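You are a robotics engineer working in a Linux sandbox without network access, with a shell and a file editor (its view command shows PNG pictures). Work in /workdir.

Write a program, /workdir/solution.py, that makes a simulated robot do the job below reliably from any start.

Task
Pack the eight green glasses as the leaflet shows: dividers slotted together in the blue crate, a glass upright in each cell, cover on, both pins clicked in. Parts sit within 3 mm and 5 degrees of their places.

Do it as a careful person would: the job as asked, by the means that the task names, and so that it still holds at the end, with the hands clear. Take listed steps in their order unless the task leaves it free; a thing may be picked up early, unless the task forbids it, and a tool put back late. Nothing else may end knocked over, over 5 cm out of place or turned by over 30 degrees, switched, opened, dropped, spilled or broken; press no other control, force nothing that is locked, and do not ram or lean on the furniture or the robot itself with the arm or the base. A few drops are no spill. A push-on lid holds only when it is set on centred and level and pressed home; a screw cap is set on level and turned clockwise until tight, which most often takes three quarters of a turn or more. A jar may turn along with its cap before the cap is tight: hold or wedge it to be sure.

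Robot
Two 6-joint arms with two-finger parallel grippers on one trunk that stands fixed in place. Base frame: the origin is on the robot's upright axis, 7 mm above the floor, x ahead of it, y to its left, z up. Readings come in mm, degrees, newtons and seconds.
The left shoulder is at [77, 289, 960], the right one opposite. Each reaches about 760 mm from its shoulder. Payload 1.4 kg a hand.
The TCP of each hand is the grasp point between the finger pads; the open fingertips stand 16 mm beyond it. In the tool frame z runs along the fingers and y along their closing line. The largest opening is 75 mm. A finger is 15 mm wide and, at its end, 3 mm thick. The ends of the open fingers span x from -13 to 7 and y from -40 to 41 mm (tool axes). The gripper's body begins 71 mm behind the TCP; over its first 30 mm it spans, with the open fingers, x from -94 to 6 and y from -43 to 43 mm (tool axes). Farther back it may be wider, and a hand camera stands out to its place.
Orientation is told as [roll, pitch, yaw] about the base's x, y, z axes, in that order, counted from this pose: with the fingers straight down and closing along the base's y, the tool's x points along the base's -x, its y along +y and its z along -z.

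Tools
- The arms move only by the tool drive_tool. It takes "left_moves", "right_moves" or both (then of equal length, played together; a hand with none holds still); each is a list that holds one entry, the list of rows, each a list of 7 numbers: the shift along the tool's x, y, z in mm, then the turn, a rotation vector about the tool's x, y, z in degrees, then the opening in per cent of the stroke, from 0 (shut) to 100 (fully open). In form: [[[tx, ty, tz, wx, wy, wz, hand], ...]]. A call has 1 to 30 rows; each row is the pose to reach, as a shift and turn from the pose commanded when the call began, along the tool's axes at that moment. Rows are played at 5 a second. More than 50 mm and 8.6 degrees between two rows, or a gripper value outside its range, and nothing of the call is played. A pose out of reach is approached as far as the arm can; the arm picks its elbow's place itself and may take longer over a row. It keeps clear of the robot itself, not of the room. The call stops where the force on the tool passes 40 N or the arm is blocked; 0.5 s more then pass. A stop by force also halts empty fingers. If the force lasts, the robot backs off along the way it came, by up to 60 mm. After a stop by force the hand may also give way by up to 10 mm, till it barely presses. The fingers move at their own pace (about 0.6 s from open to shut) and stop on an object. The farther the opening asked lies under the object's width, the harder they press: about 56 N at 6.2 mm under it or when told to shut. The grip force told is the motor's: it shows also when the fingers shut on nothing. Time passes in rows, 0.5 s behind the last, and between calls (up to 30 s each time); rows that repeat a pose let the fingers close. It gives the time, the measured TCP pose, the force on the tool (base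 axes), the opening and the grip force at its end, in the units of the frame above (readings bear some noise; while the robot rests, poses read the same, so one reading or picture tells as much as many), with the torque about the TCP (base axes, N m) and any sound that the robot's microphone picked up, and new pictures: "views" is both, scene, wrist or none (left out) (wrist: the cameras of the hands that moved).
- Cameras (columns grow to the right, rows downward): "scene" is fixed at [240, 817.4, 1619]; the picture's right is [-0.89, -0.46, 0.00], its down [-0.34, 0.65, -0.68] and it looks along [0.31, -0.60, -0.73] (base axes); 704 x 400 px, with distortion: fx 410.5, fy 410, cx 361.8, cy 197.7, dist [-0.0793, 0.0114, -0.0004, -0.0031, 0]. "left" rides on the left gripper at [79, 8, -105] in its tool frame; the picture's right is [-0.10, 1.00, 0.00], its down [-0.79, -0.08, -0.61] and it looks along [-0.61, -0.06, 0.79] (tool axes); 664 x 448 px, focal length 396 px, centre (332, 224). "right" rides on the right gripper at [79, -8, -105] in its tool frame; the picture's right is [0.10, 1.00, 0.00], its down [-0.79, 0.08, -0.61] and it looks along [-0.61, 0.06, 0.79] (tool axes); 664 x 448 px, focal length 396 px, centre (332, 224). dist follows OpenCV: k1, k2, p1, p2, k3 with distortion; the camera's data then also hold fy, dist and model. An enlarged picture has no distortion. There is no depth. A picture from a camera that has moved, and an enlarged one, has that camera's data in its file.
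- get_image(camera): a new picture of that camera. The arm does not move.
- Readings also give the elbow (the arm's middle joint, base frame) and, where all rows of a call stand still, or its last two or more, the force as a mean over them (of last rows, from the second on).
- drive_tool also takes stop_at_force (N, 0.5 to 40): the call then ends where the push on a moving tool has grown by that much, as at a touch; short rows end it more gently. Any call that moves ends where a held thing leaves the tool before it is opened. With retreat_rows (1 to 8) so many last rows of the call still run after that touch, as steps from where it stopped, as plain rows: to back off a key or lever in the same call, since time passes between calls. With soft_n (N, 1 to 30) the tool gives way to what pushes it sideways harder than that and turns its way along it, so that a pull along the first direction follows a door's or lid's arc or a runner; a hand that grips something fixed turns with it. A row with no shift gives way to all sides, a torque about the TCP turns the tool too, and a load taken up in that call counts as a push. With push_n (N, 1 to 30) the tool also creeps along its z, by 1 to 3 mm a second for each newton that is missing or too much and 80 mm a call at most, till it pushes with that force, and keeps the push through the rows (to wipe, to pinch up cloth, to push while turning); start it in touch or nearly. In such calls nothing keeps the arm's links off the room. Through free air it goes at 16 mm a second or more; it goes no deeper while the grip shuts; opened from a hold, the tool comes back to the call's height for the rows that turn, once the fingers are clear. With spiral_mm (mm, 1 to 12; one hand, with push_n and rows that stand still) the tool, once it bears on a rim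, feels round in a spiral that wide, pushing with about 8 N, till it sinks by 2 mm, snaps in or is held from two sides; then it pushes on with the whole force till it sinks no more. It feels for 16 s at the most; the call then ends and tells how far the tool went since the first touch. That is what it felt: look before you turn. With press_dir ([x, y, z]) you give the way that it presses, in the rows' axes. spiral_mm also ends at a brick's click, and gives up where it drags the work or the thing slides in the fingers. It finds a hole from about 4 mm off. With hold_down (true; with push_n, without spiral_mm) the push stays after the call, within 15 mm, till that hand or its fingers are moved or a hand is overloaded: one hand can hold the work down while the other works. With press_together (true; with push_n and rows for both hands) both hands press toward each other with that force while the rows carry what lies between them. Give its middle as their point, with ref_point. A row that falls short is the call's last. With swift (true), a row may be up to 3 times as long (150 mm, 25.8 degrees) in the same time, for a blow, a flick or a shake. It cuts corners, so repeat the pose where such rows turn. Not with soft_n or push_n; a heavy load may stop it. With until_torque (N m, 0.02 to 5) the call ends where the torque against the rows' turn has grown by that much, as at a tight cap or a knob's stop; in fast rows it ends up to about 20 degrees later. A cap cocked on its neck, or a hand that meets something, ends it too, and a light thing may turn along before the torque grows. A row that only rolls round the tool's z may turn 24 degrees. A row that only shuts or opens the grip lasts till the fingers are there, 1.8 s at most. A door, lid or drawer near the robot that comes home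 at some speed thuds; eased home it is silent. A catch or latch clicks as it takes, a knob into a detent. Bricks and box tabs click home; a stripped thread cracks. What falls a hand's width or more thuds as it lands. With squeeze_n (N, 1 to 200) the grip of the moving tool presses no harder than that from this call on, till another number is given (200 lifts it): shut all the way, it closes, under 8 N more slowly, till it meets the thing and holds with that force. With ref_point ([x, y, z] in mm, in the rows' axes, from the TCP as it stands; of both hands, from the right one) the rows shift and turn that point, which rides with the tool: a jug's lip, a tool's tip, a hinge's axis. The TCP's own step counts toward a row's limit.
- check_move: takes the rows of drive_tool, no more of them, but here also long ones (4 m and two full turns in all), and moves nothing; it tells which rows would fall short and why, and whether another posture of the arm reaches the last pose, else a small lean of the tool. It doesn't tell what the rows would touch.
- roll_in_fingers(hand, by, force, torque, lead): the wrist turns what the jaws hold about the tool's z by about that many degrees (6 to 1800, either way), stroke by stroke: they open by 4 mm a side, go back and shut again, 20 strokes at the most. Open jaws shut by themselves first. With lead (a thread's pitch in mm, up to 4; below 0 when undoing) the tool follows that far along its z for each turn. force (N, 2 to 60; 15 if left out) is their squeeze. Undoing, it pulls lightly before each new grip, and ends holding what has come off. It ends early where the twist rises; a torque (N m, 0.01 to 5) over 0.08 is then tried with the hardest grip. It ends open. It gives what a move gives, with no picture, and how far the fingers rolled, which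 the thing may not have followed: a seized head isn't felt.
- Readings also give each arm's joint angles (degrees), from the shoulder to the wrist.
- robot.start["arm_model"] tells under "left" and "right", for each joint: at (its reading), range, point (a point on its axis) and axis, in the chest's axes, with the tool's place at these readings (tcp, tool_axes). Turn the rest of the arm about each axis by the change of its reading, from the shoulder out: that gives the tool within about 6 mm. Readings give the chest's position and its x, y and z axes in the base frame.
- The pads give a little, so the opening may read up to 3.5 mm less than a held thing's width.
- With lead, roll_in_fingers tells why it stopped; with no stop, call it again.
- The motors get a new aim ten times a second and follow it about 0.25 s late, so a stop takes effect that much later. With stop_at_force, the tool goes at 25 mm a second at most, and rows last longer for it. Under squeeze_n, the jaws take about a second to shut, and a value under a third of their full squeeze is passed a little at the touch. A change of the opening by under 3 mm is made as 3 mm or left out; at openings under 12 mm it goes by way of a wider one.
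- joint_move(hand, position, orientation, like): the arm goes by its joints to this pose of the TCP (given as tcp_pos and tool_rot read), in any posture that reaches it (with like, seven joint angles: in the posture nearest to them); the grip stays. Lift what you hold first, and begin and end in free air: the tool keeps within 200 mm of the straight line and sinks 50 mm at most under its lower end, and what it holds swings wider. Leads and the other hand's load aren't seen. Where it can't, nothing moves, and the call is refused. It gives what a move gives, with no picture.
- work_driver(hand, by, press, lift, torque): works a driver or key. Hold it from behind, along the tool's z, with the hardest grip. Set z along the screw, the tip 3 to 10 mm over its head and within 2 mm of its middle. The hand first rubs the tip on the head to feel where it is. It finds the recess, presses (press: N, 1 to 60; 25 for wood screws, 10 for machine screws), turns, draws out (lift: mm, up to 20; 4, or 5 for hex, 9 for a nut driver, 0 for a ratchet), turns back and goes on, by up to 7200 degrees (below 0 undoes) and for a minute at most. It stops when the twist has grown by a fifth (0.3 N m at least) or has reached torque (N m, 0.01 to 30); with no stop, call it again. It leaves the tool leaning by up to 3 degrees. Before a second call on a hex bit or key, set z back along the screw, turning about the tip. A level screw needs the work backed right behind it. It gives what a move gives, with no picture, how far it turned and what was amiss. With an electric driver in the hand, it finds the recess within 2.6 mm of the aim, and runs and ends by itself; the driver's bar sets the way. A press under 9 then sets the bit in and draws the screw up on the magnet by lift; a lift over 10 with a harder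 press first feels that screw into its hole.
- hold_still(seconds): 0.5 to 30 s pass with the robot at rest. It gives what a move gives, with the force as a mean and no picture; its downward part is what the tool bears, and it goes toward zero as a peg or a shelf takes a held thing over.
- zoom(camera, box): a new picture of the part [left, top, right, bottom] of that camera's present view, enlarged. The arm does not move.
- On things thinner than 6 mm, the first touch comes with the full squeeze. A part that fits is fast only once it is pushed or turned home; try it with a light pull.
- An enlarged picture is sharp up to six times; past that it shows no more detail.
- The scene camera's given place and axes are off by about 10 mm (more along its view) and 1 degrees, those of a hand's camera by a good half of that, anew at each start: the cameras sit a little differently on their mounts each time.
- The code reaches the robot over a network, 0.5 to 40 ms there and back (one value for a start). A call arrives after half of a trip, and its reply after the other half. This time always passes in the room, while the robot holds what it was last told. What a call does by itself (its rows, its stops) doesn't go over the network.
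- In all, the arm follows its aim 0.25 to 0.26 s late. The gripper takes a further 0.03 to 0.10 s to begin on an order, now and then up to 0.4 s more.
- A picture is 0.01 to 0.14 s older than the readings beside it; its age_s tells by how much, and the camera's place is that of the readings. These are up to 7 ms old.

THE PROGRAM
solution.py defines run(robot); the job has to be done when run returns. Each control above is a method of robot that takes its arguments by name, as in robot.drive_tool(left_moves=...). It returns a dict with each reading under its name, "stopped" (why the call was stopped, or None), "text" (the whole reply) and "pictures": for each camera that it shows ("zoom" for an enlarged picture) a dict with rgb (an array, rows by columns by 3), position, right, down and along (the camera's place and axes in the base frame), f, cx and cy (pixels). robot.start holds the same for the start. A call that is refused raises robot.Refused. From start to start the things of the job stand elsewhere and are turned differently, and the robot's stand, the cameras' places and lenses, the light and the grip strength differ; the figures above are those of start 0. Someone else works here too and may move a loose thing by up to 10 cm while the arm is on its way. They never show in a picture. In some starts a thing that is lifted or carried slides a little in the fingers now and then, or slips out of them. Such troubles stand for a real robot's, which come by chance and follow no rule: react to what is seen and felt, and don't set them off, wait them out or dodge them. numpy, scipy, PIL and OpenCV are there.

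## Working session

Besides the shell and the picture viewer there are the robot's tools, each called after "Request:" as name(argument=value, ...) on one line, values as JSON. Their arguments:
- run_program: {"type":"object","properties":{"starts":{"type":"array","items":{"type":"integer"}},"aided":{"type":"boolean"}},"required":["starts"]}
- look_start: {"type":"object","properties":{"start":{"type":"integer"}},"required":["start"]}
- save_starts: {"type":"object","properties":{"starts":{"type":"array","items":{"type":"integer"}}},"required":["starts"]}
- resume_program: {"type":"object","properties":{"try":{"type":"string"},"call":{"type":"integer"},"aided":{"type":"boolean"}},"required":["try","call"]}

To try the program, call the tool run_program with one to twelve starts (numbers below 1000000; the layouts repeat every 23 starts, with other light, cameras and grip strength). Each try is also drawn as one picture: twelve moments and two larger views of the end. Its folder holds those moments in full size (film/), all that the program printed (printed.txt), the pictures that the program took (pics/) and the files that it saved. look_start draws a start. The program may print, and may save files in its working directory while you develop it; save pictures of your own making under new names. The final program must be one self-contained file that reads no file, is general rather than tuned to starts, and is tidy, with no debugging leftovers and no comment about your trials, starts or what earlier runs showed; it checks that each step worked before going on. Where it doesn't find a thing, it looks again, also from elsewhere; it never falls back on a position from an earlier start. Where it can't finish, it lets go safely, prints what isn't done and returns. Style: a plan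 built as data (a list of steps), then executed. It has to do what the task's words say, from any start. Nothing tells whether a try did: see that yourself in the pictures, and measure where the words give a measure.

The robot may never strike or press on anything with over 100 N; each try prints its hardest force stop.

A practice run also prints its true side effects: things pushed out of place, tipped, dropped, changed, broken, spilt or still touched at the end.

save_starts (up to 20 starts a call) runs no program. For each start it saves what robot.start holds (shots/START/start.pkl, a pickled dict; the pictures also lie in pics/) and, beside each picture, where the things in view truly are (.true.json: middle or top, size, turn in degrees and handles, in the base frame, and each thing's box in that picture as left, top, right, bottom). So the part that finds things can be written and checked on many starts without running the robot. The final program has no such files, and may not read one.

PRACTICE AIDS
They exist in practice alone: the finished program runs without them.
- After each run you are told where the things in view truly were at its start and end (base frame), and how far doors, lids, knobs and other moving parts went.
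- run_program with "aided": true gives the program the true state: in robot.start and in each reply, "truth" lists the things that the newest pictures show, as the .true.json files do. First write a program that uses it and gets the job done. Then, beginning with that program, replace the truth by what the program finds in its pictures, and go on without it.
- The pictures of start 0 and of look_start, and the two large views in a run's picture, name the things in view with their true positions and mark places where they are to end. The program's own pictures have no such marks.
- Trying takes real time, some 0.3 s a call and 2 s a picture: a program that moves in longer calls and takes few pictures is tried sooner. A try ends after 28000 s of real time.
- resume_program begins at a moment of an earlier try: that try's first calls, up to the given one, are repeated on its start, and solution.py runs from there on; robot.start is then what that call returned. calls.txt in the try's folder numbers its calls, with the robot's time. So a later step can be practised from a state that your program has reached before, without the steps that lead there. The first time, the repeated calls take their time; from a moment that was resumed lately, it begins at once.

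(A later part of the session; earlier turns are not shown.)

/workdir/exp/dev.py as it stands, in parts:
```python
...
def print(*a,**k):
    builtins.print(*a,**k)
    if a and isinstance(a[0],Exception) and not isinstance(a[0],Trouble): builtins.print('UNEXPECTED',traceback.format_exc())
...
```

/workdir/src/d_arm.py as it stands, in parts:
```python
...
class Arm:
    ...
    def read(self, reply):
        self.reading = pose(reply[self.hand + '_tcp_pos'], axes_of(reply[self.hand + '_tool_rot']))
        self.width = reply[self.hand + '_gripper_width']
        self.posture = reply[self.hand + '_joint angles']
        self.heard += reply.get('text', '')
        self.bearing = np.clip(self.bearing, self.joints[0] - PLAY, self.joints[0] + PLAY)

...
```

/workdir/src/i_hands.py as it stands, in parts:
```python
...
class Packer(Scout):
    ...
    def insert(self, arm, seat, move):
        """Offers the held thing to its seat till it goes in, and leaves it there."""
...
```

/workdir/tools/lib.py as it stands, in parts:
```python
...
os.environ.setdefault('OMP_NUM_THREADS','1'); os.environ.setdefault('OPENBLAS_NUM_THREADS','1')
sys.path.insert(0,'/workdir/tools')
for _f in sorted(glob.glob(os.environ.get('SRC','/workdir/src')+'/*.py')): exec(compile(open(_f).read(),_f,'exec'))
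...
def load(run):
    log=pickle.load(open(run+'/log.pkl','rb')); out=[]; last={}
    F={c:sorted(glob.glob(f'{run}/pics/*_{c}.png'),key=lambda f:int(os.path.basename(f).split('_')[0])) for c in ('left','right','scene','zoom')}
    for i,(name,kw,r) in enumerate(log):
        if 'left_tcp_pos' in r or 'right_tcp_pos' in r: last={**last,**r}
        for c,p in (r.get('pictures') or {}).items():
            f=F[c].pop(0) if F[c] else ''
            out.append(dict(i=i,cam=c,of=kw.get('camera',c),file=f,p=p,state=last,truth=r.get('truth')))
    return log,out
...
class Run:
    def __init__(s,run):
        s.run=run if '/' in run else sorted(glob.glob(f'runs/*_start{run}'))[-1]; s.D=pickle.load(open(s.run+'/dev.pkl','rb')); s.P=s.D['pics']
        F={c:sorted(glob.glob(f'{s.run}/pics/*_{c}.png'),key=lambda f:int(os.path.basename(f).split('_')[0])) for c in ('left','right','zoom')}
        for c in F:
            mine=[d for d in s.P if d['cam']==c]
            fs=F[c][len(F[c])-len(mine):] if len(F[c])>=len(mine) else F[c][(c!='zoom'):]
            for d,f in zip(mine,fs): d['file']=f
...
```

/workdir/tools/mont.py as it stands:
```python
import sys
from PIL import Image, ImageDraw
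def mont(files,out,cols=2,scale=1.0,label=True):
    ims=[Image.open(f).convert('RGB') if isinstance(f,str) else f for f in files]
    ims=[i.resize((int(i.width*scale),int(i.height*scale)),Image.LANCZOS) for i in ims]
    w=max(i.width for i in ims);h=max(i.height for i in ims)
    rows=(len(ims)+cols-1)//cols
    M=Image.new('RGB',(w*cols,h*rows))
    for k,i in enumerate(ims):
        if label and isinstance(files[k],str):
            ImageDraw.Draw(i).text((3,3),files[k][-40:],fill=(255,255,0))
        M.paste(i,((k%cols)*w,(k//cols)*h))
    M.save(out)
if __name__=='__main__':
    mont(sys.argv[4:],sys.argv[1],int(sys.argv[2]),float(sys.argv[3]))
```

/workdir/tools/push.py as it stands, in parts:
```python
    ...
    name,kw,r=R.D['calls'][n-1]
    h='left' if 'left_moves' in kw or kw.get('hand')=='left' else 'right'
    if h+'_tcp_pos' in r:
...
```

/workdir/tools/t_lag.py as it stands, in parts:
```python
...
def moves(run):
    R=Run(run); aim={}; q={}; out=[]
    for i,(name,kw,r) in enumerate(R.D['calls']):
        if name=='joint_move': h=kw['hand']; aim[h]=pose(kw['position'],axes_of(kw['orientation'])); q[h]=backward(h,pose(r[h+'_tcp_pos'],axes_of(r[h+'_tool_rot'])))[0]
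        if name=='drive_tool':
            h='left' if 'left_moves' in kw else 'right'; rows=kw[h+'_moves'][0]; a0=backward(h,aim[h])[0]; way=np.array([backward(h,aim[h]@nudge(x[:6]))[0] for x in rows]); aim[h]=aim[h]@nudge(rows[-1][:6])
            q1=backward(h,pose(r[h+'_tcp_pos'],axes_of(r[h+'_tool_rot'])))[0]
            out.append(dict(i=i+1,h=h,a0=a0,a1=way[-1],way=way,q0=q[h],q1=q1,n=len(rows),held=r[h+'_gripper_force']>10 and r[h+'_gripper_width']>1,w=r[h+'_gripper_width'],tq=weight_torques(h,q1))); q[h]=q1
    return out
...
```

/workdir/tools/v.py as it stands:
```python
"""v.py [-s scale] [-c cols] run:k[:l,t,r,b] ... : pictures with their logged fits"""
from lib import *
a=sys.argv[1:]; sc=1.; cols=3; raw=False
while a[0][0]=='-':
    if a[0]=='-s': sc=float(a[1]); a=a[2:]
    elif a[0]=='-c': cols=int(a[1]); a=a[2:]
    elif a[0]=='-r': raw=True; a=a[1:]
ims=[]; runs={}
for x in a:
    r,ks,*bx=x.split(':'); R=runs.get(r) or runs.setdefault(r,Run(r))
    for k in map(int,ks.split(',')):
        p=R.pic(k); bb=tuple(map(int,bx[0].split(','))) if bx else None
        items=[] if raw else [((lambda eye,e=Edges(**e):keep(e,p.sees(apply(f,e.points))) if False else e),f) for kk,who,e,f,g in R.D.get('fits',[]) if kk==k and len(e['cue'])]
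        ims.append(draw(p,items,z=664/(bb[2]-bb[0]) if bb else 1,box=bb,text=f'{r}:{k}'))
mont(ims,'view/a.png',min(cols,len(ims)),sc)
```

Request:
run_program(starts=[46,54,55,63,26,64,65,70,71,73], aided=true)

```text
start 46: the program ran to its end; ended at 1094 s after 829 calls; force stops 0; side effects: none; picture: runs/045_start46/film.png
truly, at the start (base frame, mm): blue glass crate middle [490.0, 68.0, 758.0], turned -131.0 degrees; long divider middle [476.0, 429.0, 763.0], turned 8.0 degrees; short divider middle [544.0, 481.0, 763.0], turned 8.0 degrees; short divider middle [396.0, 460.0, 763.0], turned 8.0 degrees; short divider middle [464.0, 512.0, 763.0], turned 8.0 degrees; green dessert glass middle [651.0, -152.0, 776.0], turned 30.0 degrees; green dessert glass middle [649.0, -260.0, 776.0], turned -79.0 degrees; green dessert glass middle [643.0, -326.0, 776.0], turned 13.0 degrees; green dessert glass middle [571.0, -164.0, 776.0], turned -126.0 degrees; green dessert glass middle [571.0, -296.0, 776.0], turned -165.0 degrees; green dessert glass middle [441.0, -192.0, 776.0], turned 98.0 degrees; green dessert glass middle [431.0, -327.0, 776.0], turned 120.0 degrees; green dessert glass middle [492.0, -291.0, 776.0], turned -79.0 degrees; clear crate cover middle [489.0, 334.0, 775.0], turned 8.0 degrees; red locking pin middle [568.0, -346.0, 753.0], turned 95.0 degrees; divider board middle [480.0, 399.0, 745.0], turned -82.0 degrees
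truly, at the end (base frame, mm): blue glass crate middle [404.0, 41.0, 758.0], turned 93.0 degrees; long divider middle [403.0, 41.0, 759.0], turned -87.0 degrees; short divider middle [407.0, -22.0, 759.0], turned 3.0 degrees; short divider middle [404.0, 41.0, 759.0], turned 3.0 degrees; short divider middle [400.0, 105.0, 759.0], turned 3.0 degrees; green dessert glass middle [428.0, 139.0, 772.0], turned 55.0 degrees; green dessert glass middle [431.0, 75.0, 772.0], turned -37.0 degrees; green dessert glass middle [368.0, 137.0, 772.0], turned 68.0 degrees; green dessert glass middle [436.0, 12.0, 772.0], turned -96.0 degrees; green dessert glass middle [371.0, 72.0, 772.0], turned -136.0 degrees; green dessert glass middle [380.0, -56.0, 772.0], turned 50.0 degrees; green dessert glass middle [375.0, 7.0, 772.0], turned 164.0 degrees; green dessert glass middle [439.0, -52.0, 772.0], turned -40.0 degrees; clear crate cover middle [403.0, 42.0, 803.0], turned -87.0 degrees; red locking pin middle [412.0, -111.0, 781.0], turned -77.0 degrees; red locking pin middle [395.0, 194.0, 780.0], turned 86.0 degrees

start 54: the program ran to its end; ended at 1114 s after 812 calls; force stops 0; side effects: none; picture: runs/045_start54/film.png
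truly, at the start (base frame, mm): blue glass crate middle [398.0, 163.0, 753.0], turned 7.0 degrees; long divider middle [318.0, 538.0, 758.0], turned 11.0 degrees; short divider middle [383.0, 594.0, 758.0], turned 11.0 degrees; short divider middle [236.0, 565.0, 758.0], turned 11.0 degrees; short divider middle [302.0, 621.0, 758.0], turned 11.0 degrees; green dessert glass middle [554.0, -34.0, 771.0], turned -75.0 degrees; green dessert glass middle [574.0, -111.0, 771.0], turned -75.0 degrees; green dessert glass middle [563.0, -222.0, 771.0], turned 131.0 degrees; green dessert glass middle [476.0, -54.0, 771.0], turned -75.0 degrees; green dessert glass middle [497.0, -131.0, 771.0], turned -75.0 degrees; green dessert glass middle [427.0, -146.0, 771.0], turned -39.0 degrees; green dessert glass middle [399.0, -74.0, 771.0], turned -75.0 degrees; green dessert glass middle [333.0, -150.0, 768.0], turned -106.0 degrees; clear crate cover middle [337.0, 444.0, 771.0], turned 11.0 degrees; red locking pin middle [496.0, -237.0, 748.0], turned -58.0 degrees; red locking pin middle [323.0, -80.0, 746.0], turned -140.0 degrees
truly, at the end (base frame, mm): blue glass crate middle [358.0, 160.0, 753.0], turned -90.0 degrees; long divider middle [358.0, 160.0, 754.0], turned -90.0 degrees; short divider middle [358.0, 96.0, 754.0], turned 0.0 degrees; short divider middle [357.0, 160.0, 754.0], turned 0.0 degrees; short divider middle [357.0, 224.0, 754.0], turned 0.0 degrees; green dessert glass middle [328.0, 192.0, 767.0], turned -62.0 degrees; green dessert glass middle [388.0, 127.0, 767.0], turned -51.0 degrees; green dessert glass middle [327.0, 127.0, 767.0], turned 161.0 degrees; green dessert glass middle [387.0, 192.0, 767.0], turned -73.0 degrees;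 green dessert glass middle [386.0, 63.0, 767.0], turned -49.0 degrees; green dessert glass middle [328.0, 64.0, 767.0], turned -20.0 degrees; green dessert glass middle [388.0, 256.0, 767.0], turned 10.0 degrees; green dessert glass middle [327.0, 257.0, 767.0], turned -10.0 degrees; clear crate cover middle [358.0, 160.0, 799.0], turned -90.0 degrees; red locking pin middle [358.0, 8.0, 775.0], turned -117.0 degrees; red locking pin middle [358.0, 313.0, 775.0], turned 48.0 degrees

start 55: the program ran to its end; ended at 1004 s after 732 calls; force stops 0; side effects: none; picture: runs/045_start55/film.png
truly, at the start (base frame, mm): blue glass crate middle [417.0, -93.0, 769.0], turned -143.0 degrees; long divider middle [504.0, 255.0, 774.0], turned -14.0 degrees; short divider middle [587.0, 278.0, 774.0], turned -14.0 degrees; short divider middle [441.0, 314.0, 774.0], turned -14.0 degrees; short divider middle [524.0, 337.0, 774.0], turned -14.0 degrees; green dessert glass middle [480.0, -365.0, 788.0], turned -106.0 degrees; green dessert glass middle [458.0, -442.0, 788.0], turned -106.0 degrees; green dessert glass middle [436.0, -519.0, 788.0], turned -106.0 degrees; green dessert glass middle [352.0, -334.0, 788.0], turned -34.0 degrees; green dessert glass middle [381.0, -420.0, 788.0], turned -106.0 degrees; green dessert glass middle [376.0, -490.0, 788.0], turned -103.0 degrees; green dessert glass middle [234.0, -397.0, 788.0], turned 160.0 degrees; green dessert glass middle [298.0, -444.0, 788.0], turned -179.0 degrees; clear crate cover middle [481.0, 162.0, 787.0], turned -14.0 degrees; red locking pin middle [155.0, -497.0, 756.0], turned -154.0 degrees; red locking pin middle [285.0, -320.0, 764.0], turned 0.0 degrees
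truly, at the end (base frame, mm): blue glass crate middle [388.0, -83.0, 769.0], turned -102.0 degrees; long divider middle [388.0, -83.0, 770.0], turned -102.0 degrees; short divider middle [375.0, -146.0, 770.0], turned -12.0 degrees; short divider middle [401.0, -20.0, 770.0], turned -12.0 degrees; short divider middle [388.0, -83.0, 770.0], turned -12.0 degrees; green dessert glass middle [378.0, 17.0, 784.0], turned -62.0 degrees; green dessert glass middle [437.0, 5.0, 784.0], turned -61.0 degrees; green dessert glass middle [423.0, -58.0, 784.0], turned -59.0 degrees; green dessert glass middle [352.0, -108.0, 784.0], turned -10.0 degrees; green dessert glass middle [365.0, -45.0, 784.0], turned -62.0 degrees; green dessert glass middle [411.0, -120.0, 784.0], turned -34.0 degrees; green dessert glass middle [339.0, -170.0, 784.0], turned 175.0 degrees; green dessert glass middle [398.0, -183.0, 784.0], turned 164.0 degrees; clear crate cover middle [387.0, -82.0, 815.0], turned -102.0 degrees; red locking pin middle [356.0, -232.0, 792.0], turned -137.0 degrees; red locking pin middle [419.0, 67.0, 792.0], turned 87.0 degrees

start 63: the program ran to its end; ended at 990 s after 759 calls; force stops 0; side effects: none; picture: runs/045_start63/film.png
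truly, at the start (base frame, mm): blue glass crate middle [482.0, -47.0, 760.0], turned 129.0 degrees; long divider middle [494.0, 349.0, 765.0], turned 0.0 degrees; short divider middle [569.0, 390.0, 765.0], turned 0.0 degrees; short divider middle [419.0, 391.0, 765.0], turned 0.0 degrees; short divider middle [494.0, 433.0, 765.0], turned 0.0 degrees; green dessert glass middle [620.0, -284.0, 778.0], turned -72.0 degrees; green dessert glass middle [626.0, -352.0, 778.0], turned -83.0 degrees; green dessert glass middle [652.0, -429.0, 778.0], turned -116.0 degrees; green dessert glass middle [537.0, -282.0, 778.0], turned -83.0 degrees; green dessert glass middle [546.0, -362.0, 778.0], turned -83.0 degrees; green dessert glass middle [556.0, -441.0, 778.0], turned -83.0 degrees; green dessert glass middle [419.0, -301.0, 778.0], turned 89.0 degrees; green dessert glass middle [467.0, -371.0, 778.0], turned -83.0 degrees; clear crate cover middle [493.0, 253.0, 778.0], turned 0.0 degrees; red locking pin middle [501.0, -424.0, 755.0], turned 135.0 degrees; red locking pin middle [402.0, -416.0, 755.0], turned 169.0 degrees
truly, at the end (base frame, mm): blue glass crate middle [443.0, -23.0, 760.0], turned 96.0 degrees; long divider middle [443.0, -23.0, 761.0], turned -84.0 degrees; short divider middle [449.0, -87.0, 761.0], turned 6.0 degrees; short divider middle [442.0, -23.0, 761.0], turned 6.0 degrees; short divider middle [437.0, 41.0, 761.0], turned 6.0 degrees; green dessert glass middle [403.0, 71.0, 774.0], turned -29.0 degrees; green dessert glass middle [464.0, 75.0, 774.0], turned -118.0 degrees; green dessert glass middle [742.0, -423.0, 760.0], turned -85.0 degrees; green dessert glass middle [416.0, -59.0, 774.0], turned -46.0 degrees; green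 dessert glass middle [410.0, 7.0, 774.0], turned -34.0 degrees; green dessert glass middle [474.0, -52.0, 774.0], turned -22.0 degrees; green dessert glass middle [423.0, -122.0, 774.0], turned 56.0 degrees; green dessert glass middle [482.0, -115.0, 774.0], turned -109.0 degrees; clear crate cover middle [517.0, 270.0, 778.0], turned 0.0 degrees; red locking pin middle [501.0, -424.0, 755.0], turned 135.0 degrees; red locking pin middle [402.0, -416.0, 755.0], turned 169.0 degrees

start 26: the program ran to its end; ended at 995 s after 749 calls; force stops 0; side effects: none; picture: runs/045_start26/film.png
truly, at the start (base frame, mm): blue glass crate middle [387.0, 21.0, 754.0], turned 82.0 degrees; long divider middle [383.0, 391.0, 759.0], turned 7.0 degrees; short divider middle [453.0, 442.0, 759.0], turned 7.0 degrees; short divider middle [304.0, 425.0, 759.0], turned 7.0 degrees; short divider middle [374.0, 475.0, 759.0], turned 7.0 degrees; green dessert glass middle [551.0, -202.0, 772.0], turned -85.0 degrees; green dessert glass middle [576.0, -270.0, 772.0], turned 175.0 degrees; green dessert glass middle [619.0, -353.0, 769.0], turned -62.0 degrees; green dessert glass middle [471.0, -209.0, 772.0], turned -85.0 degrees; green dessert glass middle [477.0, -288.0, 772.0], turned -85.0 degrees; green dessert glass middle [484.0, -368.0, 772.0], turned -85.0 degrees; green dessert glass middle [391.0, -215.0, 772.0], turned -85.0 degrees; green dessert glass middle [358.0, -302.0, 772.0], turned -29.0 degrees; clear crate cover middle [394.0, 296.0, 771.0], turned 7.0 degrees; red locking pin middle [550.0, -349.0, 749.0], turned 12.0 degrees; red locking pin middle [348.0, -406.0, 749.0], turned -136.0 degrees
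truly, at the end (base frame, mm): blue glass crate middle [387.0, 21.0, 754.0], turned 82.0 degrees; long divider middle [386.0, 21.0, 755.0], turned -98.0 degrees; short divider middle [377.0, -42.0, 755.0], turned -9.0 degrees; short divider middle [387.0, 21.0, 755.0], turned -8.0 degrees; green dessert glass middle [421.0, 49.0, 768.0], turned -66.0 degrees; green dessert glass middle [412.0, -14.0, 768.0], turned -52.0 degrees; green dessert glass middle [352.0, -5.0, 768.0], turned -44.0 degrees; green dessert glass middle [342.0, -70.0, 768.0], turned -149.0 degrees; green dessert glass middle [402.0, -78.0, 768.0], turned -78.0 degrees; clear crate cover middle [386.0, 21.0, 799.0], turned -99.0 degrees; red locking pin middle [364.0, -129.0, 776.0], turned -93.0 degrees; divider board middle [387.0, 362.0, 741.0], turned -83.0 degrees

start 64: the program ran to its end; ended at 1191 s after 897 calls; force stops 0; side effects: none; picture: runs/045_start64/film.png
truly, at the start (base frame, mm): blue glass crate middle [463.0, 153.0, 768.0], turned -1.0 degrees; long divider middle [381.0, 513.0, 773.0], turned 15.0 degrees; short divider middle [442.0, 573.0, 773.0], turned 15.0 degrees; short divider middle [297.0, 534.0, 773.0], turned 15.0 degrees; short divider middle [359.0, 594.0, 773.0], turned 15.0 degrees; green dessert glass middle [624.0, 0.0, 782.0], turned 0.0 degrees; green dessert glass middle [631.0, -138.0, 786.0], turned -78.0 degrees; green dessert glass middle [705.0, -216.0, 783.0], turned 47.0 degrees; green dessert glass middle [524.0, -61.0, 786.0], turned 179.0 degrees; green dessert glass middle [560.0, -139.0, 786.0], turned 123.0 degrees; green dessert glass middle [593.0, -244.0, 786.0], turned 31.0 degrees; green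 dessert glass middle [390.0, -53.0, 782.0], turned -154.0 degrees; green dessert glass middle [475.0, -172.0, 786.0], turned -78.0 degrees; clear crate cover middle [405.0, 420.0, 785.0], turned 15.0 degrees; red locking pin middle [426.0, -116.0, 762.0], turned 119.0 degrees; red locking pin middle [434.0, -222.0, 762.0], turned -67.0 degrees
truly, at the end (base frame, mm): blue glass crate middle [443.0, 147.0, 768.0], turned -66.0 degrees; long divider middle [443.0, 147.0, 769.0], turned -66.0 degrees; short divider middle [469.0, 88.0, 769.0], turned 24.0 degrees; short divider middle [444.0, 147.0, 769.0], turned 24.0 degrees; short divider middle [417.0, 205.0, 769.0], turned 24.0 degrees; green dessert glass middle [484.0, 130.0, 782.0], turned -2.0 degrees; green dessert glass middle [511.0, 72.0, 782.0], turned -41.0 degrees; green dessert glass middle [376.0, 223.0, 782.0], turned 104.0 degrees; green dessert glass middle [457.0, 190.0, 782.0], turned -154.0 degrees; green dessert glass middle [429.0, 106.0, 782.0], turned 169.0 degrees; green dessert glass middle [403.0, 163.0, 782.0], turned 84.0 degrees; green dessert glass middle [432.0, 247.0, 782.0], turned -10.0 degrees; green dessert glass middle [455.0, 47.0, 782.0], turned -31.0 degrees; clear crate cover middle [443.0, 148.0, 813.0], turned -66.0 degrees; red locking pin middle [506.0, 8.0, 791.0], turned -67.0 degrees; red locking pin middle [381.0, 286.0, 790.0], turned 123.0 degrees

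start 65: the program ran to its end; ended at 1185 s after 880 calls; force stops 0; side effects: none; picture: runs/045_start65/film.png
truly, at the start (base frame, mm): blue glass crate middle [427.0, 33.0, 757.0], turned -177.0 degrees; long divider middle [444.0, 381.0, 762.0], turned 6.0 degrees; short divider middle [514.0, 431.0, 762.0], turned 6.0 degrees; short divider middle [365.0, 415.0, 762.0], turned 6.0 degrees; short divider middle [435.0, 465.0, 762.0], turned 6.0 degrees; green dessert glass middle [575.0, -231.0, 775.0], turned -167.0 degrees; green dessert glass middle [557.0, -156.0, 767.0], turned 12.0 degrees; green dessert glass middle [478.0, -223.0, 775.0], turned 128.0 degrees; green dessert glass middle [478.0, -316.0, 775.0], turned -87.0 degrees; green dessert glass middle [482.0, -396.0, 775.0], turned -87.0 degrees; green dessert glass middle [332.0, -185.0, 771.0], turned 61.0 degrees; green dessert glass middle [360.0, -312.0, 775.0], turned -81.0 degrees; clear crate cover middle [454.0, 286.0, 774.0], turned 6.0 degrees; red locking pin middle [331.0, -258.0, 752.0], turned -132.0 degrees; red locking pin middle [264.0, -402.0, 744.0], turned -164.0 degrees; divider board middle [447.0, 351.0, 744.0], turned -84.0 degrees
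truly, at the end (base frame, mm): blue glass crate middle [418.0, 23.0, 757.0], turned 96.0 degrees; long divider middle [418.0, 23.0, 758.0], turned -84.0 degrees; short divider middle [412.0, 87.0, 758.0], turned 5.0 degrees; short divider middle [425.0, -41.0, 758.0], turned 5.0 degrees; short divider middle [418.0, 23.0, 758.0], turned 5.0 degrees; green dessert glass middle [445.0, 58.0, 771.0], turned -128.0 degrees; green dessert glass middle [384.0, 52.0, 771.0], turned 45.0 degrees; green dessert glass middle [450.0, -6.0, 771.0], turned 168.0 degrees; green dessert glass middle [456.0, -69.0, 771.0], turned 162.0 degrees; green dessert glass middle [380.0, 116.0, 771.0], turned -33.0 degrees; green dessert glass middle [391.0, -11.0, 771.0], turned -26.0 degrees; green dessert glass middle [439.0, 121.0, 771.0], turned 109.0 degrees; green dessert glass middle [398.0, -75.0, 771.0], turned -117.0 degrees; clear crate cover middle [418.0, 23.0, 802.0], turned -84.0 degrees; red locking pin middle [403.0, 175.0, 779.0], turned 158.0 degrees; divider board middle [447.0, 351.0, 744.0], turned -84.0 degrees

start 70: the program ran to its end; ended at 1130 s after 891 calls; force stops 0; side effects: none; picture: runs/045_start70/film.png
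truly, at the start (base frame, mm): blue glass crate middle [477.0, -85.0, 756.0], turned 0.0 degrees; long divider middle [543.0, 263.0, 761.0], turned -7.0 degrees; short divider middle [622.0, 296.0, 761.0], turned -7.0 degrees; short divider middle [473.0, 313.0, 761.0], turned -7.0 degrees; short divider middle [553.0, 346.0, 761.0], turned -7.0 degrees; green dessert glass middle [560.0, -362.0, 774.0], turned -97.0 degrees; green dessert glass middle [584.0, -269.0, 766.0], turned 145.0 degrees; green dessert glass middle [536.0, -539.0, 774.0], turned 131.0 degrees; green dessert glass middle [461.0, -257.0, 766.0], turned 115.0 degrees; green dessert glass middle [482.0, -379.0, 774.0], turned -119.0 degrees; green dessert glass middle [451.0, -517.0, 774.0], turned -2.0 degrees; green dessert glass middle [401.0, -343.0, 774.0], turned -97.0 degrees; green dessert glass middle [392.0, -423.0, 774.0], turned -97.0 degrees; clear crate cover middle [517.0, 118.0, 773.0], turned 5.0 degrees; red locking pin middle [316.0, -344.0, 744.0], turned 169.0 degrees; red locking pin middle [276.0, -366.0, 743.0], turned 137.0 degrees
truly, at the end (base frame, mm): blue glass crate middle [418.0, -141.0, 756.0], turned 49.0 degrees; long divider middle [418.0, -141.0, 757.0], turned 49.0 degrees; short divider middle [419.0, -141.0, 757.0], turned -41.0 degrees; short divider middle [460.0, -93.0, 757.0], turned -41.0 degrees; green dessert glass middle [458.0, -48.0, 770.0], turned -91.0 degrees; green dessert glass middle [461.0, -137.0, 770.0], turned 144.0 degrees; green dessert glass middle [504.0, -89.0, 770.0], turned 161.0 degrees; green dessert glass middle [332.0, -193.0, 770.0], turned -160.0 degrees; green dessert glass middle [377.0, -232.0, 770.0], turned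 -98.0 degrees; green dessert glass middle [417.0, -97.0, 770.0], turned 21.0 degrees; green dessert glass middle [420.0, -184.0, 770.0], turned -91.0 degrees; green dessert glass middle [374.0, -145.0, 770.0], turned 18.0 degrees; clear crate cover middle [418.0, -141.0, 801.0], turned 49.0 degrees; red locking pin middle [317.0, -255.0, 778.0], turned -124.0 degrees; red locking pin middle [518.0, -26.0, 779.0], turned -88.0 degrees; glass board middle [457.0, -430.0, 745.0], turned -97.0 degrees

start 71: the program ran to its end; ended at 827 s after 598 calls; force stops 0; side effects: none; picture: runs/045_start71/film.png
truly, at the start (base frame, mm): blue glass crate middle [444.0, 17.0, 759.0], turned 1.0 degrees; long divider middle [444.0, 423.0, 764.0], turned 7.0 degrees; short divider middle [514.0, 473.0, 764.0], turned 7.0 degrees; short divider middle [365.0, 456.0, 764.0], turned 7.0 degrees; short divider middle [435.0, 507.0, 764.0], turned 7.0 degrees; green dessert glass middle [516.0, -111.0, 769.0], turned -133.0 degrees; green dessert glass middle [584.0, -268.0, 777.0], turned -84.0 degrees; green dessert glass middle [629.0, -361.0, 777.0], turned 2.0 degrees; green dessert glass middle [501.0, -216.0, 777.0], turned -134.0 degrees; green dessert glass middle [517.0, -316.0, 777.0], turned 140.0 degrees; green dessert glass middle [343.0, -309.0, 775.0], turned -1.0 degrees; green dessert glass middle [386.0, -186.0, 777.0], turned 122.0 degrees; green dessert glass middle [425.0, -285.0, 777.0], turned -84.0 degrees; clear crate cover middle [455.0, 328.0, 777.0], turned 7.0 degrees; red locking pin middle [521.0, -380.0, 754.0], turned 12.0 degrees; red locking pin middle [441.0, -391.0, 754.0], turned -132.0 degrees
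truly, at the end (base frame, mm): blue glass crate middle [359.0, 39.0, 759.0], turned -86.0 degrees; long divider middle [359.0, 39.0, 760.0], turned -86.0 degrees; short divider middle [354.0, 103.0, 760.0], turned 4.0 degrees; short divider middle [363.0, -25.0, 760.0], turned 4.0 degrees; short divider middle [359.0, 39.0, 760.0], turned 4.0 degrees; green dessert glass middle [386.0, 72.0, 773.0], turned -107.0 degrees; green dessert glass middle [322.0, 133.0, 773.0], turned -45.0 degrees; green dessert glass middle [740.0, -311.0, 759.0], turned 156.0 degrees; green dessert glass middle [326.0, 67.0, 773.0], turned -110.0 degrees; green dessert glass middle [391.0, 9.0, 773.0], turned -178.0 degrees; green dessert glass middle [336.0, -59.0, 773.0], turned -29.0 degrees; green dessert glass middle [395.0, -55.0, 773.0], turned 71.0 degrees; green dessert glass middle [331.0, 5.0, 773.0], turned -34.0 degrees; clear crate cover middle [455.0, 328.0, 777.0], turned 7.0 degrees; red locking pin middle [521.0, -380.0, 754.0], turned 12.0 degrees; red locking pin middle [441.0, -391.0, 754.0], turned -132.0 degrees

start 73: the program ran to its end; ended at 1034 s after 772 calls; force stops 0; side effects: none; picture: runs/045_start73/film.png
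truly, at the start (base frame, mm): blue glass crate middle [397.0, 205.0, 767.0], turned 55.0 degrees; long divider middle [308.0, 545.0, 772.0], turned 14.0 degrees; short divider middle [370.0, 605.0, 772.0], turned 14.0 degrees; short divider middle [225.0, 568.0, 772.0], turned 14.0 degrees; short divider middle [287.0, 627.0, 772.0], turned 14.0 degrees; green dessert glass middle [562.0, -17.0, 785.0], turned -76.0 degrees; green dessert glass middle [582.0, -95.0, 785.0], turned -76.0 degrees; green dessert glass middle [632.0, -188.0, 785.0], turned 104.0 degrees; green dessert glass middle [482.0, 15.0, 782.0], turned -3.0 degrees; green dessert glass middle [504.0, -115.0, 785.0], turned -76.0 degrees; green dessert glass middle [524.0, -192.0, 785.0], turned -76.0 degrees; green dessert glass middle [327.0, -90.0, 782.0], turned -179.0 degrees; green dessert glass middle [385.0, -152.0, 785.0], turned -79.0 degrees; clear crate cover middle [332.0, 452.0, 784.0], turned 14.0 degrees; red locking pin middle [466.0, -207.0, 774.0], turned -76.0 degrees; red locking pin middle [405.0, -69.0, 761.0], turned 91.0 degrees
truly, at the end (base frame, mm): blue glass crate middle [397.0, 205.0, 767.0], turned 55.0 degrees; long divider middle [397.0, 205.0, 768.0], turned 55.0 degrees; short divider middle [397.0, 205.0, 768.0], turned -35.0 degrees; short divider middle [433.0, 258.0, 768.0], turned -35.0 degrees; short divider middle [360.0, 153.0, 768.0], turned -35.0 degrees; green dessert glass middle [476.0, 267.0, 781.0], turned -41.0 degrees; green dessert glass middle [354.0, 197.0, 781.0], turned -1.0 degrees; green dessert glass middle [403.0, 163.0, 781.0], turned -167.0 degrees; green dessert glass middle [391.0, 249.0, 781.0], turned 7.0 degrees; green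 dessert glass middle [366.0, 108.0, 781.0], turned -88.0 degrees; green dessert glass middle [319.0, 142.0, 781.0], turned 12.0 degrees; green dessert glass middle [427.0, 301.0, 781.0], turned -24.0 degrees; green dessert glass middle [441.0, 214.0, 781.0], turned -15.0 degrees; clear crate cover middle [397.0, 206.0, 812.0], turned 55.0 degrees; red locking pin middle [310.0, 80.0, 790.0], turned -33.0 degrees; red locking pin middle [483.0, 331.0, 790.0], turned 68.0 degrees
```

```bash
cd /workdir && python3 tools/s.py 045; python3 tools/fin.py 045
```

```text
26:  Llo5G.@ Lsh5G. Lsh5G. Lsh15G.@ Rgl5. Rgl0. Rgl15. Rgl10. Rgl15. Rgl15. Rgl20. Rgl27. Lgl5.@ Lco5.@ Rpi2> Rpi32!!. push!!*! Rpi2> Lpi31!!. push!!*!@ [995s p221 cpu 36] 
46: @ Lcr0>@ Llo5G.@ Lsh5G. Lsh5G. Lsh10G.@ Rgl5. Rgl10. Rgl15. Rgl15. Rgl20. Rgl30. Rgl30. Rgl35.@ Lco5.@ Rpi17> Lpi25!!. push!*! Rpi10> Rpi32!!. push!*!@ [1094s p239 cpu 57] 
54: @ Lcr0>@ Llo0G.@ Lsh5G. Lsh5G. Lsh5G.@ Rgl10. Rgl15. Lgl15. Rgl15. Lgl10. Lgl25. Rgl25. Rgl25.@ Lco0.@ Rpi3> Rpi38!!. push!!!*! Lpi2> Lpi32!!. push!*!@ [1114s p228 cpu 54] 
55: @ Rcr0>@ Llo5G.@ Lsh5G. Lsh10G. Lsh20G.@ Rgl0. Rgl0. Rgl5. Rgl10. Rgl10. Rgl5. Rgl10. Rgl5.@ Lco15.@ Rpi17> Lpi43!!. push!!!*! Rpi37> Rpi32!!. push!!!!*!@ [1004s p212 cpu 37] 
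63: @ Rcr0>@ Llo5G..G.@ Lsh5G. Lsh5G. Lsh20G.@ Rgl5. Rgl10. Rgl15. Rgl15. Rgl20. Rgl25. Rgl30 <c585p163 stopped in row 6 (right hand): the held thing left the tool; the commanded pose > <c585p163 the right arm was stopped: stopped in row 6 (right hand): the held thing left th> Rgl35 <c604p168 stopped in row 6 (right hand): the held thing left the tool; the commanded pose > <c604p168 the right arm was stopped: stopped in row 6 (right hand): the held thing left th> Rgl41 <c614p171 the glass is not where it was> Rgl40> Rgl29@. Lgl20. <c752p202 the left hand finds no place to look from> <c753p202 the left hand finds no place to look from> <c757p202 Not done: stand a glass in each cell; put the cover on; click both pins in; take> [990s p202 cpu 47] {'the left hand finds no place to look fro': 6}
64: @ Lcr0>@ Llo5G.@ Lsh5G. Lsh1G. Lsh5G.@ Lgl10. Rgl25. Rgl25. Lgl30. Rgl30. Rgl35. Lgl39. Rgl48> Lgl15.@ Lco5..@ Rpi31!!. push!!!! push!!!!*! Rpi2> Lpi31!!. push!!!!*!@ [1191s p242 cpu 54] 
65: @ Lcr0>@ Llo5G.@ Lsh5G. Lsh5G. Lsh5G.@ Rgl5. Rgl10 <c323p104 stopped in row 5 (right hand): the held thing left the tool; the commanded pose > <c323p104 the right arm was stopped: stopped in row 5 (right hand): the held thing left th> Rgl15. Rgl15. Rgl15. Lgl0. Lgl24. Rgl20. Rgl20. Rgl20.@ Lco5..@ Rpi3> Lpi32!!.!!. push!!*! Rpi38!!. push!!*!@ [1185s p243 cpu 50] 
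70: @ Rcr0>@ Llo15G.@@ Rcr0>@ Lsh20G. Lsh25G.. Lsh25G.@ Rgl5. Rgl0. Rgl5. Rgl10. Rgl10. Rgl15. Rgl20. Rgl20.@ Rco40.@ Rpi38!!. push!!!*! Rpi2> Lpi32!!.!!. push!!!! push!!!!!! push!!!!*!@ [1130s p246 cpu 41] 
71: @ Lcr0>@ Llo5G.@ Lsh5G. Lsh5G. Lsh5G.@ Rgl0. Rgl10. Rgl10 <c336p105 stopped in row 6 (right hand): the held thing left the tool; the commanded pose > <c336p105 the right arm was stopped: stopped in row 6 (right hand): the held thing left th> Rgl10. Rgl10 <c385p119 the glass is not between the fingers> Rgl5 <c404p125 stopped in row 8 (right hand): the held thing left the tool; the commanded pose > <c404p125 the right arm was stopped: stopped in row 8 (right hand): the held thing left th> Rgl5. Rgl13. Rgl15. Rgl20. Rgl26 <c590p174 no hand can take the glass to its place> <c592p174 the left hand finds no place to look from> <c594p174 the left hand finds no place to look from> <c596p174 Not done: stand a glass in each cell; put the cover on; click both pins in; take> [827s p174 cpu 41] {'stopped in row  (right hand): the held t': 3, 'the right arm was stopped: stopped in ro': 3, 'the left hand finds no place to look fro': 4}
73:  Llo0G.@ Lsh5G. Lsh5G. Lsh5G.@ Lgl6. Rgl20. Rgl20. Lgl14. Lgl25. Rgl35. Rgl35. Lgl35. Lgl15.@ Lco0.@ Rpi30!!. push!!!!*! Lpi18> Lpi38!!. push!!*!@ [1034s p216 cpu 37] 
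045_start26 lo 1.0/0/0 | sh 1.2/0/0 | gl 1.9/0/0 | co 1.0/0/0 | pi 2.0/0/0 0.2/0/2
045_start46 lo 1.0/0/0 | sh 1.0/0/0 | gl 2.0/0/0 | co 1.4/0/0 | pi 1.3/0/0 0.2/0/2
045_start54 lo 0.0/0/0 | sh 1.0/0/0 | gl 2.2/0/0 | co 0.0/0/0 | pi 0.4/0/1 0.6/0/1
045_start55 lo 0.0/0/0 | sh 0.5/0/0 | gl 1.0/1/0 | co 1.4/0/0 | pi 1.2/1/1 0.3/0/1
045_start63 lo 0.0/0/0 | sh 1.0/0/0 | gl 2.5/0/0 | co(0!)  | pi(0!) 
045_start64 lo 0.0/0/0 | sh 1.0/0/0 | gl 1.6/0/0 | co 1.0/0/0 | pi 1.0/0/1 0.2/0/0
045_start65 lo 0.0/0/0 | sh 0.8/0/0 | gl 2.0/0/0 | co 0.0/0/0 | pi 1.0/0/1 2.0/0/2
045_start70 lo 0.0/0/0 | sh 1.0/0/0 | gl 1.3/0/0 | co 0.0/0/0 | pi 1.4/0/0 0.0/1/2
045_start71 lo 0.0/0/0 | sh 0.6/0/0 | gl(7!) 2.0/0/0 | co(0!)  | pi(0!) 
045_start73 lo 0.0/0/0 | sh 0.9/0/0 | gl 2.3/0/0 | co 1.0/0/0 | pi 0.4/1/1 1.8/0/2
```

```bash
cd /workdir && cat > /tmp/t.py <<'E'
import sys; sys.path.insert(0,'/workdir/tools')
from lib import *
for r in sorted(glob.glob('runs/04[45]*')+glob.glob('runs/02*')):
    if not os.path.exists(r+'/dev.pkl'): continue
    D=pickle.load(open(r+'/dev.pkl','rb')); C=D['calls']
    for i,(n,kw,a) in enumerate(C):
        if a.get('stopped') and 'left the tool' in a['stopped']:
            h='left' if 'left_moves' in kw else 'right'; b=[c[2] for c in C[:i] if h+'_gripper_width' in c[2]][-1]; rows=kw[h+'_moves'][0]
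            print(r[5:],i+1,a['stopped'][:18],len(rows),'w',b[h+'_gripper_width'],a[h+'_gripper_width'],'f',b[h+'_gripper_force'],a[h+'_gripper_force'],'moved',np.subtract(a[h+'_tcp_pos'],b[h+'_tcp_pos']),[l for l in a['text'].split('\n') if 'heard' in l])
E
python3 /tmp/t.py; python3 tools/v.py -s 0.66 63:160,163,164,169,172,200 71:105,106,120,126,173,174
```

```text
020_start11 102 stopped in row 4 ( 15 w 10.9 0.0 f 55.8 39.6 moved [-11.5 -10.5  93.4] []
020_start13 442 stopped in row 5 ( 16 w 45.5 0.0 f 51.2 38.9 moved [-49.7  61.   43.2] ['heard: thud']
021_start23 274 the held thing lef 15 w 46.8 0.0 f 52.8 43.2 moved [-30.9 198.2  31.8] []
021_start25 100 the held thing lef 18 w 2.1 0.0 f 59.3 44.8 moved [  39.9 -195.1   35.3] []
021_start28 102 the held thing lef 19 w 2.0 0.0 f 57.2 42.4 moved [   0.8 -373.5   39.6] []
021_start33 276 the held thing lef 8 w 47.3 0.0 f 48.7 36.0 moved [ 4.5 -0.2 83.2] []
021_start38 175 the held thing lef 6 w 2.1 0.0 f 54.8 41.7 moved [ 1.9  1.7 63.4] []
021_start40 275 the held thing lef 15 w 46.6 0.0 f 57.4 46.0 moved [-72.3 315.6   9.4] []
021_start41 293 the held thing lef 8 w 47.3 0.0 f 55.5 45.9 moved [ 4.3 -0.6 89. ] []
021_start42 278 the held thing lef 17 w 45.6 0.0 f 50.9 41.5 moved [-93.1 352.4   3.1] []
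022_start25 103 the held thing lef 18 w 2.1 0.0 f 58.5 44.9 moved [  42.1 -195.5   35. ] []
022_start25 129 the held thing lef 18 w 2.1 0.0 f 58.5 43.8 moved [  81.3 -234.1   53.9] []
022_start25 153 the held thing lef 20 w 2.1 0.0 f 59.0 45.6 moved [  -8.8 -433.6   42.8] []
022_start25 177 the held thing lef 20 w 2.1 0.0 f 58.9 45.7 moved [ -57.7 -290.6   57.5] []
022_start25 205 the held thing lef 17 w 13.8 0.0 f 59.2 45.8 moved [   0.  -133.8   93.9] []
022_start25 231 the held thing lef 20 w 46.8 0.0 f 56.0 40.3 moved [ 7.5 47.2 10.7] []
022_start25 256 the held thing lef 18 w 45.5 0.0 f 55.4 43.7 moved [  9.6 138.7   8.5] []
022_start25 283 the held thing lef 17 w 17.2 0.0 f 59.3 43.5 moved [-24.3 -22.    2.8] []
022_start40 271 the held thing lef 17 w 46.3 0.0 f 56.1 40.5 moved [-95.2 335.1  28.7] []
022_start40 326 the held thing lef 8 w 46.8 0.0 f 58.0 45.9 moved [ 3.6 -1.7 94.1] []
022_start40 398 the held thing lef 17 w 46.8 0.0 f 56.7 43.0 moved [-83.1 212.4  35.2] []
022_start40 458 the held thing lef 17 w 45.4 0.0 f 56.4 45.3 moved [-52.2 136.1  30.3] []
022_start40 485 the held thing lef 9 w 17.5 0.0 f 59.9 40.7 moved [  15.8 -145.8   -2.3] []
022_start40 516 the held thing lef 15 w 13.7 0.0 f 60.4 46.2 moved [ 10.8 -42.8  30.6] []
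027_start11 786 stopped in row 11  17 w 13.9 0.0 f 56.0 39.6 moved [  -8.2 -207.2   63.5] []
044_start29 509 stopped in row 8 ( 8 w 45.5 0.0 f 50.3 38.3 moved [ 3.4  1.  89.5] []
044_start61 483 stopped in row 6 ( 8 w 46.1 0.0 f 51.2 42.2 moved [ 1.4 -0.4 65.6] []
045_start63 585 stopped in row 6 ( 8 w 45.9 0.0 f 56.5 41.1 moved [ 6.5 -0.6 70.6] []
045_start63 604 stopped in row 6 ( 8 w 45.9 0.0 f 55.8 45.5 moved [ 7.3 -0.8 73.9] []
045_start65 323 stopped in row 5 ( 8 w 45.4 0.0 f 50.9 42.0 moved [ 2.2 -0.4 63.1] []
045_start71 336 stopped in row 6 ( 8 w 46.4 0.0 f 56.5 36.9 moved [ 2.2 -1.2 64.8] []
045_start71 404 stopped in row 8 ( 8 w 45.6 0.0 f 54.9 46.1 moved [ 1.8 -1.  86. ] []
045_start71 583 stopped in row 6 ( 8 w 46.8 0.0 f 56.6 41.7 moved [ 5.8 -5.  86.3] []
```

View /workdir/view/a.png

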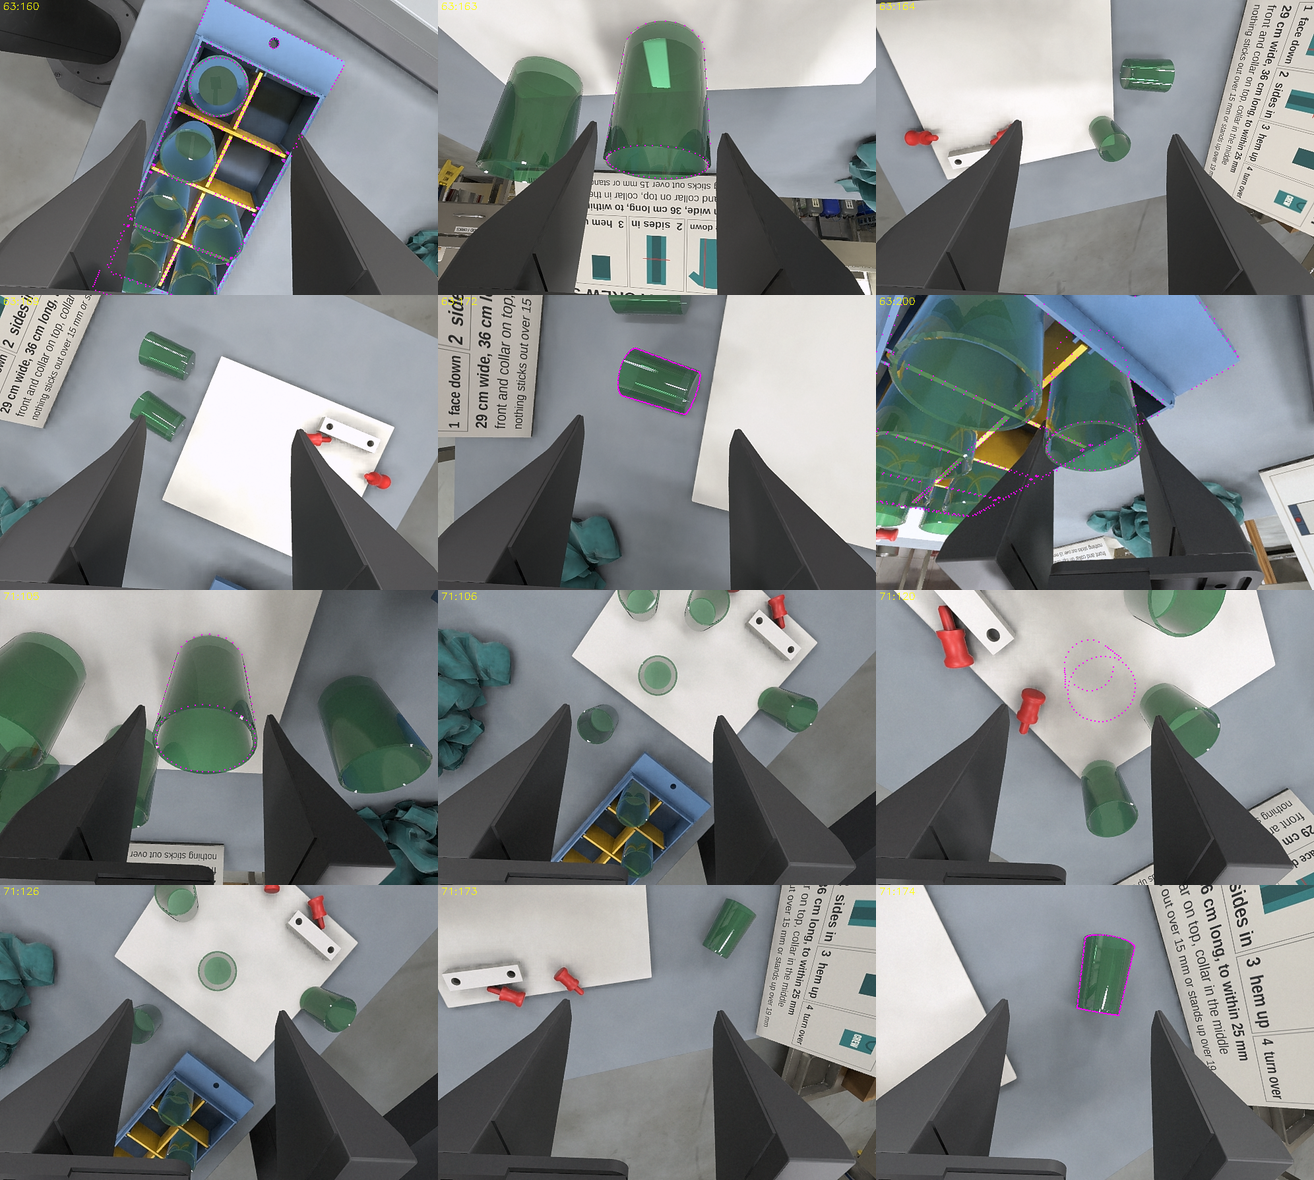

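```bash
cd /workdir && cat > tools/slips.py <<'E'
"""grip widths of the glasses: light squeeze / full / after the lift"""
from lib import *
import re
for r in sorted(sum((glob.glob(f'runs/{a}*') for a in sys.argv[1:]),[])):
    if not os.path.exists(r+'/dev.pkl'): continue
    D=pickle.load(open(r+'/dev.pkl','rb')); C=D['calls']; out=[]
    for i,(n,kw,a) in enumerate(C[:-1]):
        h='left' if 'left_moves' in kw else 'right'; W=h+'_gripper_width'
        if kw.get('squeeze_n')==200 and a[W]>40: out.append('%.1f/%.1f%s'%(C[i-1][2].get(W,0)-40,a[W]-40,'' if abs(C[i+1][2].get(W,0)-a[W])<.25 else '>%.1f'%(C[i+1][2].get(W,0)-40)))
    print(r[5:8],r[14:],*out)
E
python3 tools/slips.py 026 027 044 045
```

```text
026 10 7.0/6.1 8.0/7.4 8.3/7.4 7.4/6.7 5.8/5.4 7.7/7.0 8.0/7.4 8.3/7.7
026 11 7.9/7.2
026 12 8.0/7.4 8.0/7.4 8.0/7.4 7.4/6.4 8.0/7.4 7.4/6.4 7.7/7.0 8.3/7.4 6.4/5.8
026 13 7.6/6.9 7.9/7.2 8.1/7.4 8.1/7.4 6.4/5.8 7.9/7.2 8.2/7.5 6.7/6.1
026 14 7.2/6.5 6.3/5.6 6.3/5.6 8.2/7.5 7.3/6.6 7.9/7.0 7.2/6.5>5.8 8.3/7.6 8.4/7.7 6.8/6.2 1.6/1.2
026 16 8.2/7.5 8.2/7.5 7.5/6.9 6.5/5.9 8.2/7.5 5.9/5.5 7.9/7.2 6.5/5.9 5.9/5.5 6.5/5.9 7.9/6.9 6.9/6.2
026 17 8.0/7.2 5.8/5.3 7.8/7.0 7.4/6.7 6.6/5.9 6.2/5.8 6.4/5.4 7.4/6.6 6.4/5.6 6.7/6.1
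026 18 8.0/7.4 8.4/7.7 6.5/5.9 7.1/6.2 7.7/7.1 8.0/7.4 7.7/7.1 8.4/7.7 7.7/7.1 6.5/5.9 6.5/5.9
026 19 7.4/6.7 8.0/7.4 6.7/5.8 8.0/7.4 8.0/7.0 7.0/6.4 6.7/5.8 7.0/6.4
027 11 7.2/6.2 7.5/6.9 8.2/7.5 8.5/7.9 8.2/7.9 7.9/6.9 8.2/7.5 8.2/7.5 7.5/6.9 8.5/7.9 8.2/7.5 8.2/7.5
027 13 7.2/6.6 8.2/7.6 7.8/7.0 6.6/5.8 8.2/7.5 8.2/7.5 6.2/5.5 7.6/7.0 6.3/5.8
027 18 7.4/6.8 8.4/7.7 6.5/5.6 7.1/6.5 7.7/7.1>6.8 5.6/5.0 8.0/7.4 7.7/7.1>6.8 7.4/6.8 7.4/6.8 7.7/7.1
027 26 8.0/7.2 8.0/7.6 6.8/6.0 8.4/8.0 8.0/7.2 7.2/6.4 7.2/6.4 7.2/6.4 7.6/7.2
027 29 7.8/7.3 7.8/7.3 7.8/7.3 6.0/5.5 7.6/7.1 6.3/5.5 6.8/6.0 6.8/6.3 1.6/1.1
027 37 8.2/7.6 7.3/6.5 8.2/7.3 7.3/6.5 6.5/5.9 6.8/5.9 8.2/7.3 8.4/7.6 6.5/5.9 1.7/0.9
027 39 8.1/7.4 8.1/7.4 7.4/6.6 7.4/6.6 7.7/6.6 6.2/5.5 6.6/5.9 6.6/5.9 6.2/5.9 1.8/1.1
027 46
044 11 6.5/5.9 5.9/5.5 8.2/7.5 8.2/7.5 8.2/7.5 8.2/7.5 8.2/7.5 8.5/7.9 8.2/7.5
044 26 7.6/7.2 8.0/7.2 6.0/5.2 7.6/7.2 8.4/7.6 7.6/6.8 7.6/6.8>6.0 8.4/7.6
044 29 7.8/7.3 6.8/6.0 7.3/6.8 6.3/5.5 8.1/7.6 6.3/5.5>-40.0 6.3/5.8 6.0/5.5 6.8/6.3 6.5/6.0 8.4/7.6 6.0/5.2 6.0/5.5 1.6/1.3
044 56 7.8/7.3 7.6/7.0 7.8/7.0 8.1/7.6 7.8/7.3 6.1/5.5 7.8/7.3 7.6/6.7 8.1/7.6
044 58 8.3/7.4 8.3/7.4 7.4/6.8 8.3/7.6 6.4/5.7 6.4/5.9 7.3/6.6 8.3/7.8
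044 59 7.0/6.4 7.7/7.2 8.2/7.5 7.2/6.4 8.2/7.5 8.2/7.5 6.1/5.5 7.3/6.6
044 61 6.1/5.5 7.6/6.9 6.8/6.1>-40.0 6.8/6.1 7.9/7.3 6.6/5.9 6.4/5.7 8.0/7.2 7.1/6.4 1.7/1.2
044 62 7.6/7.0 7.8/7.3 7.3/6.7 7.0/6.1 6.7/5.8 6.1/5.5 6.1/5.5 6.1/5.5 1.8/1.2
045 26 7.6/6.8 7.2/6.4 6.8/6.0 8.0/7.2 7.6/7.2 7.6/7.2 7.6/6.8 8.0/7.2 8.0/7.6>8.0
045 46 8.0/7.4 7.7/7.4 7.7/7.4 7.4/7.0 7.0/6.4 8.0/7.4 7.4/6.7 8.0/7.4 1.6/1.0
045 54 8.1/7.3 8.1/7.6 7.3/6.3 8.6/7.8 7.1/6.3 7.1/6.5>5.8 8.1/7.6 7.3/6.8
045 55 5.9/5.5 7.4/7.0 7.7/7.4>7.0 8.5/7.7 8.1/7.4 8.1/7.4 8.5/7.7 6.2/5.5
045 63 8.2/7.5 6.5/5.8 8.2/7.5 7.2/6.5 6.9/6.2 6.8/6.1 6.6/5.9>-40.0 6.6/5.9>-40.0 4.8/4.1 8.4/7.7 8.0/7.3
045 64 5.8/5.5 7.9/7.2 6.5/5.8 6.9/6.2 8.3/7.6 8.3/7.6 8.3/7.6 6.9/6.2 7.9/7.2
045 65 7.9/7.2 6.1/5.4>-40.0 7.5/6.8 5.9/5.4 8.2/7.5 7.2/6.6 7.3/6.6 6.3/5.5 7.9/7.2 7.2/6.4
045 70 8.2/7.6 7.3/6.8 6.8/6.2 6.2/5.6 8.2/7.6 8.2/7.6 6.5/5.9 8.4/7.6
045 71 6.4/5.6 7.6/7.2>6.4 7.2/6.4>-40.0 7.6/7.2 6.4/5.6>-40.0 7.2/6.4 7.2/6.4 7.2/6.4 8.4/7.6 7.6/6.8>-40.0
045 73 8.1/7.6 8.1/7.3 8.4/7.6 5.8/5.5 8.4/7.8 8.1/7.6 8.1/7.6 8.1/7.3 7.8/7.3
```

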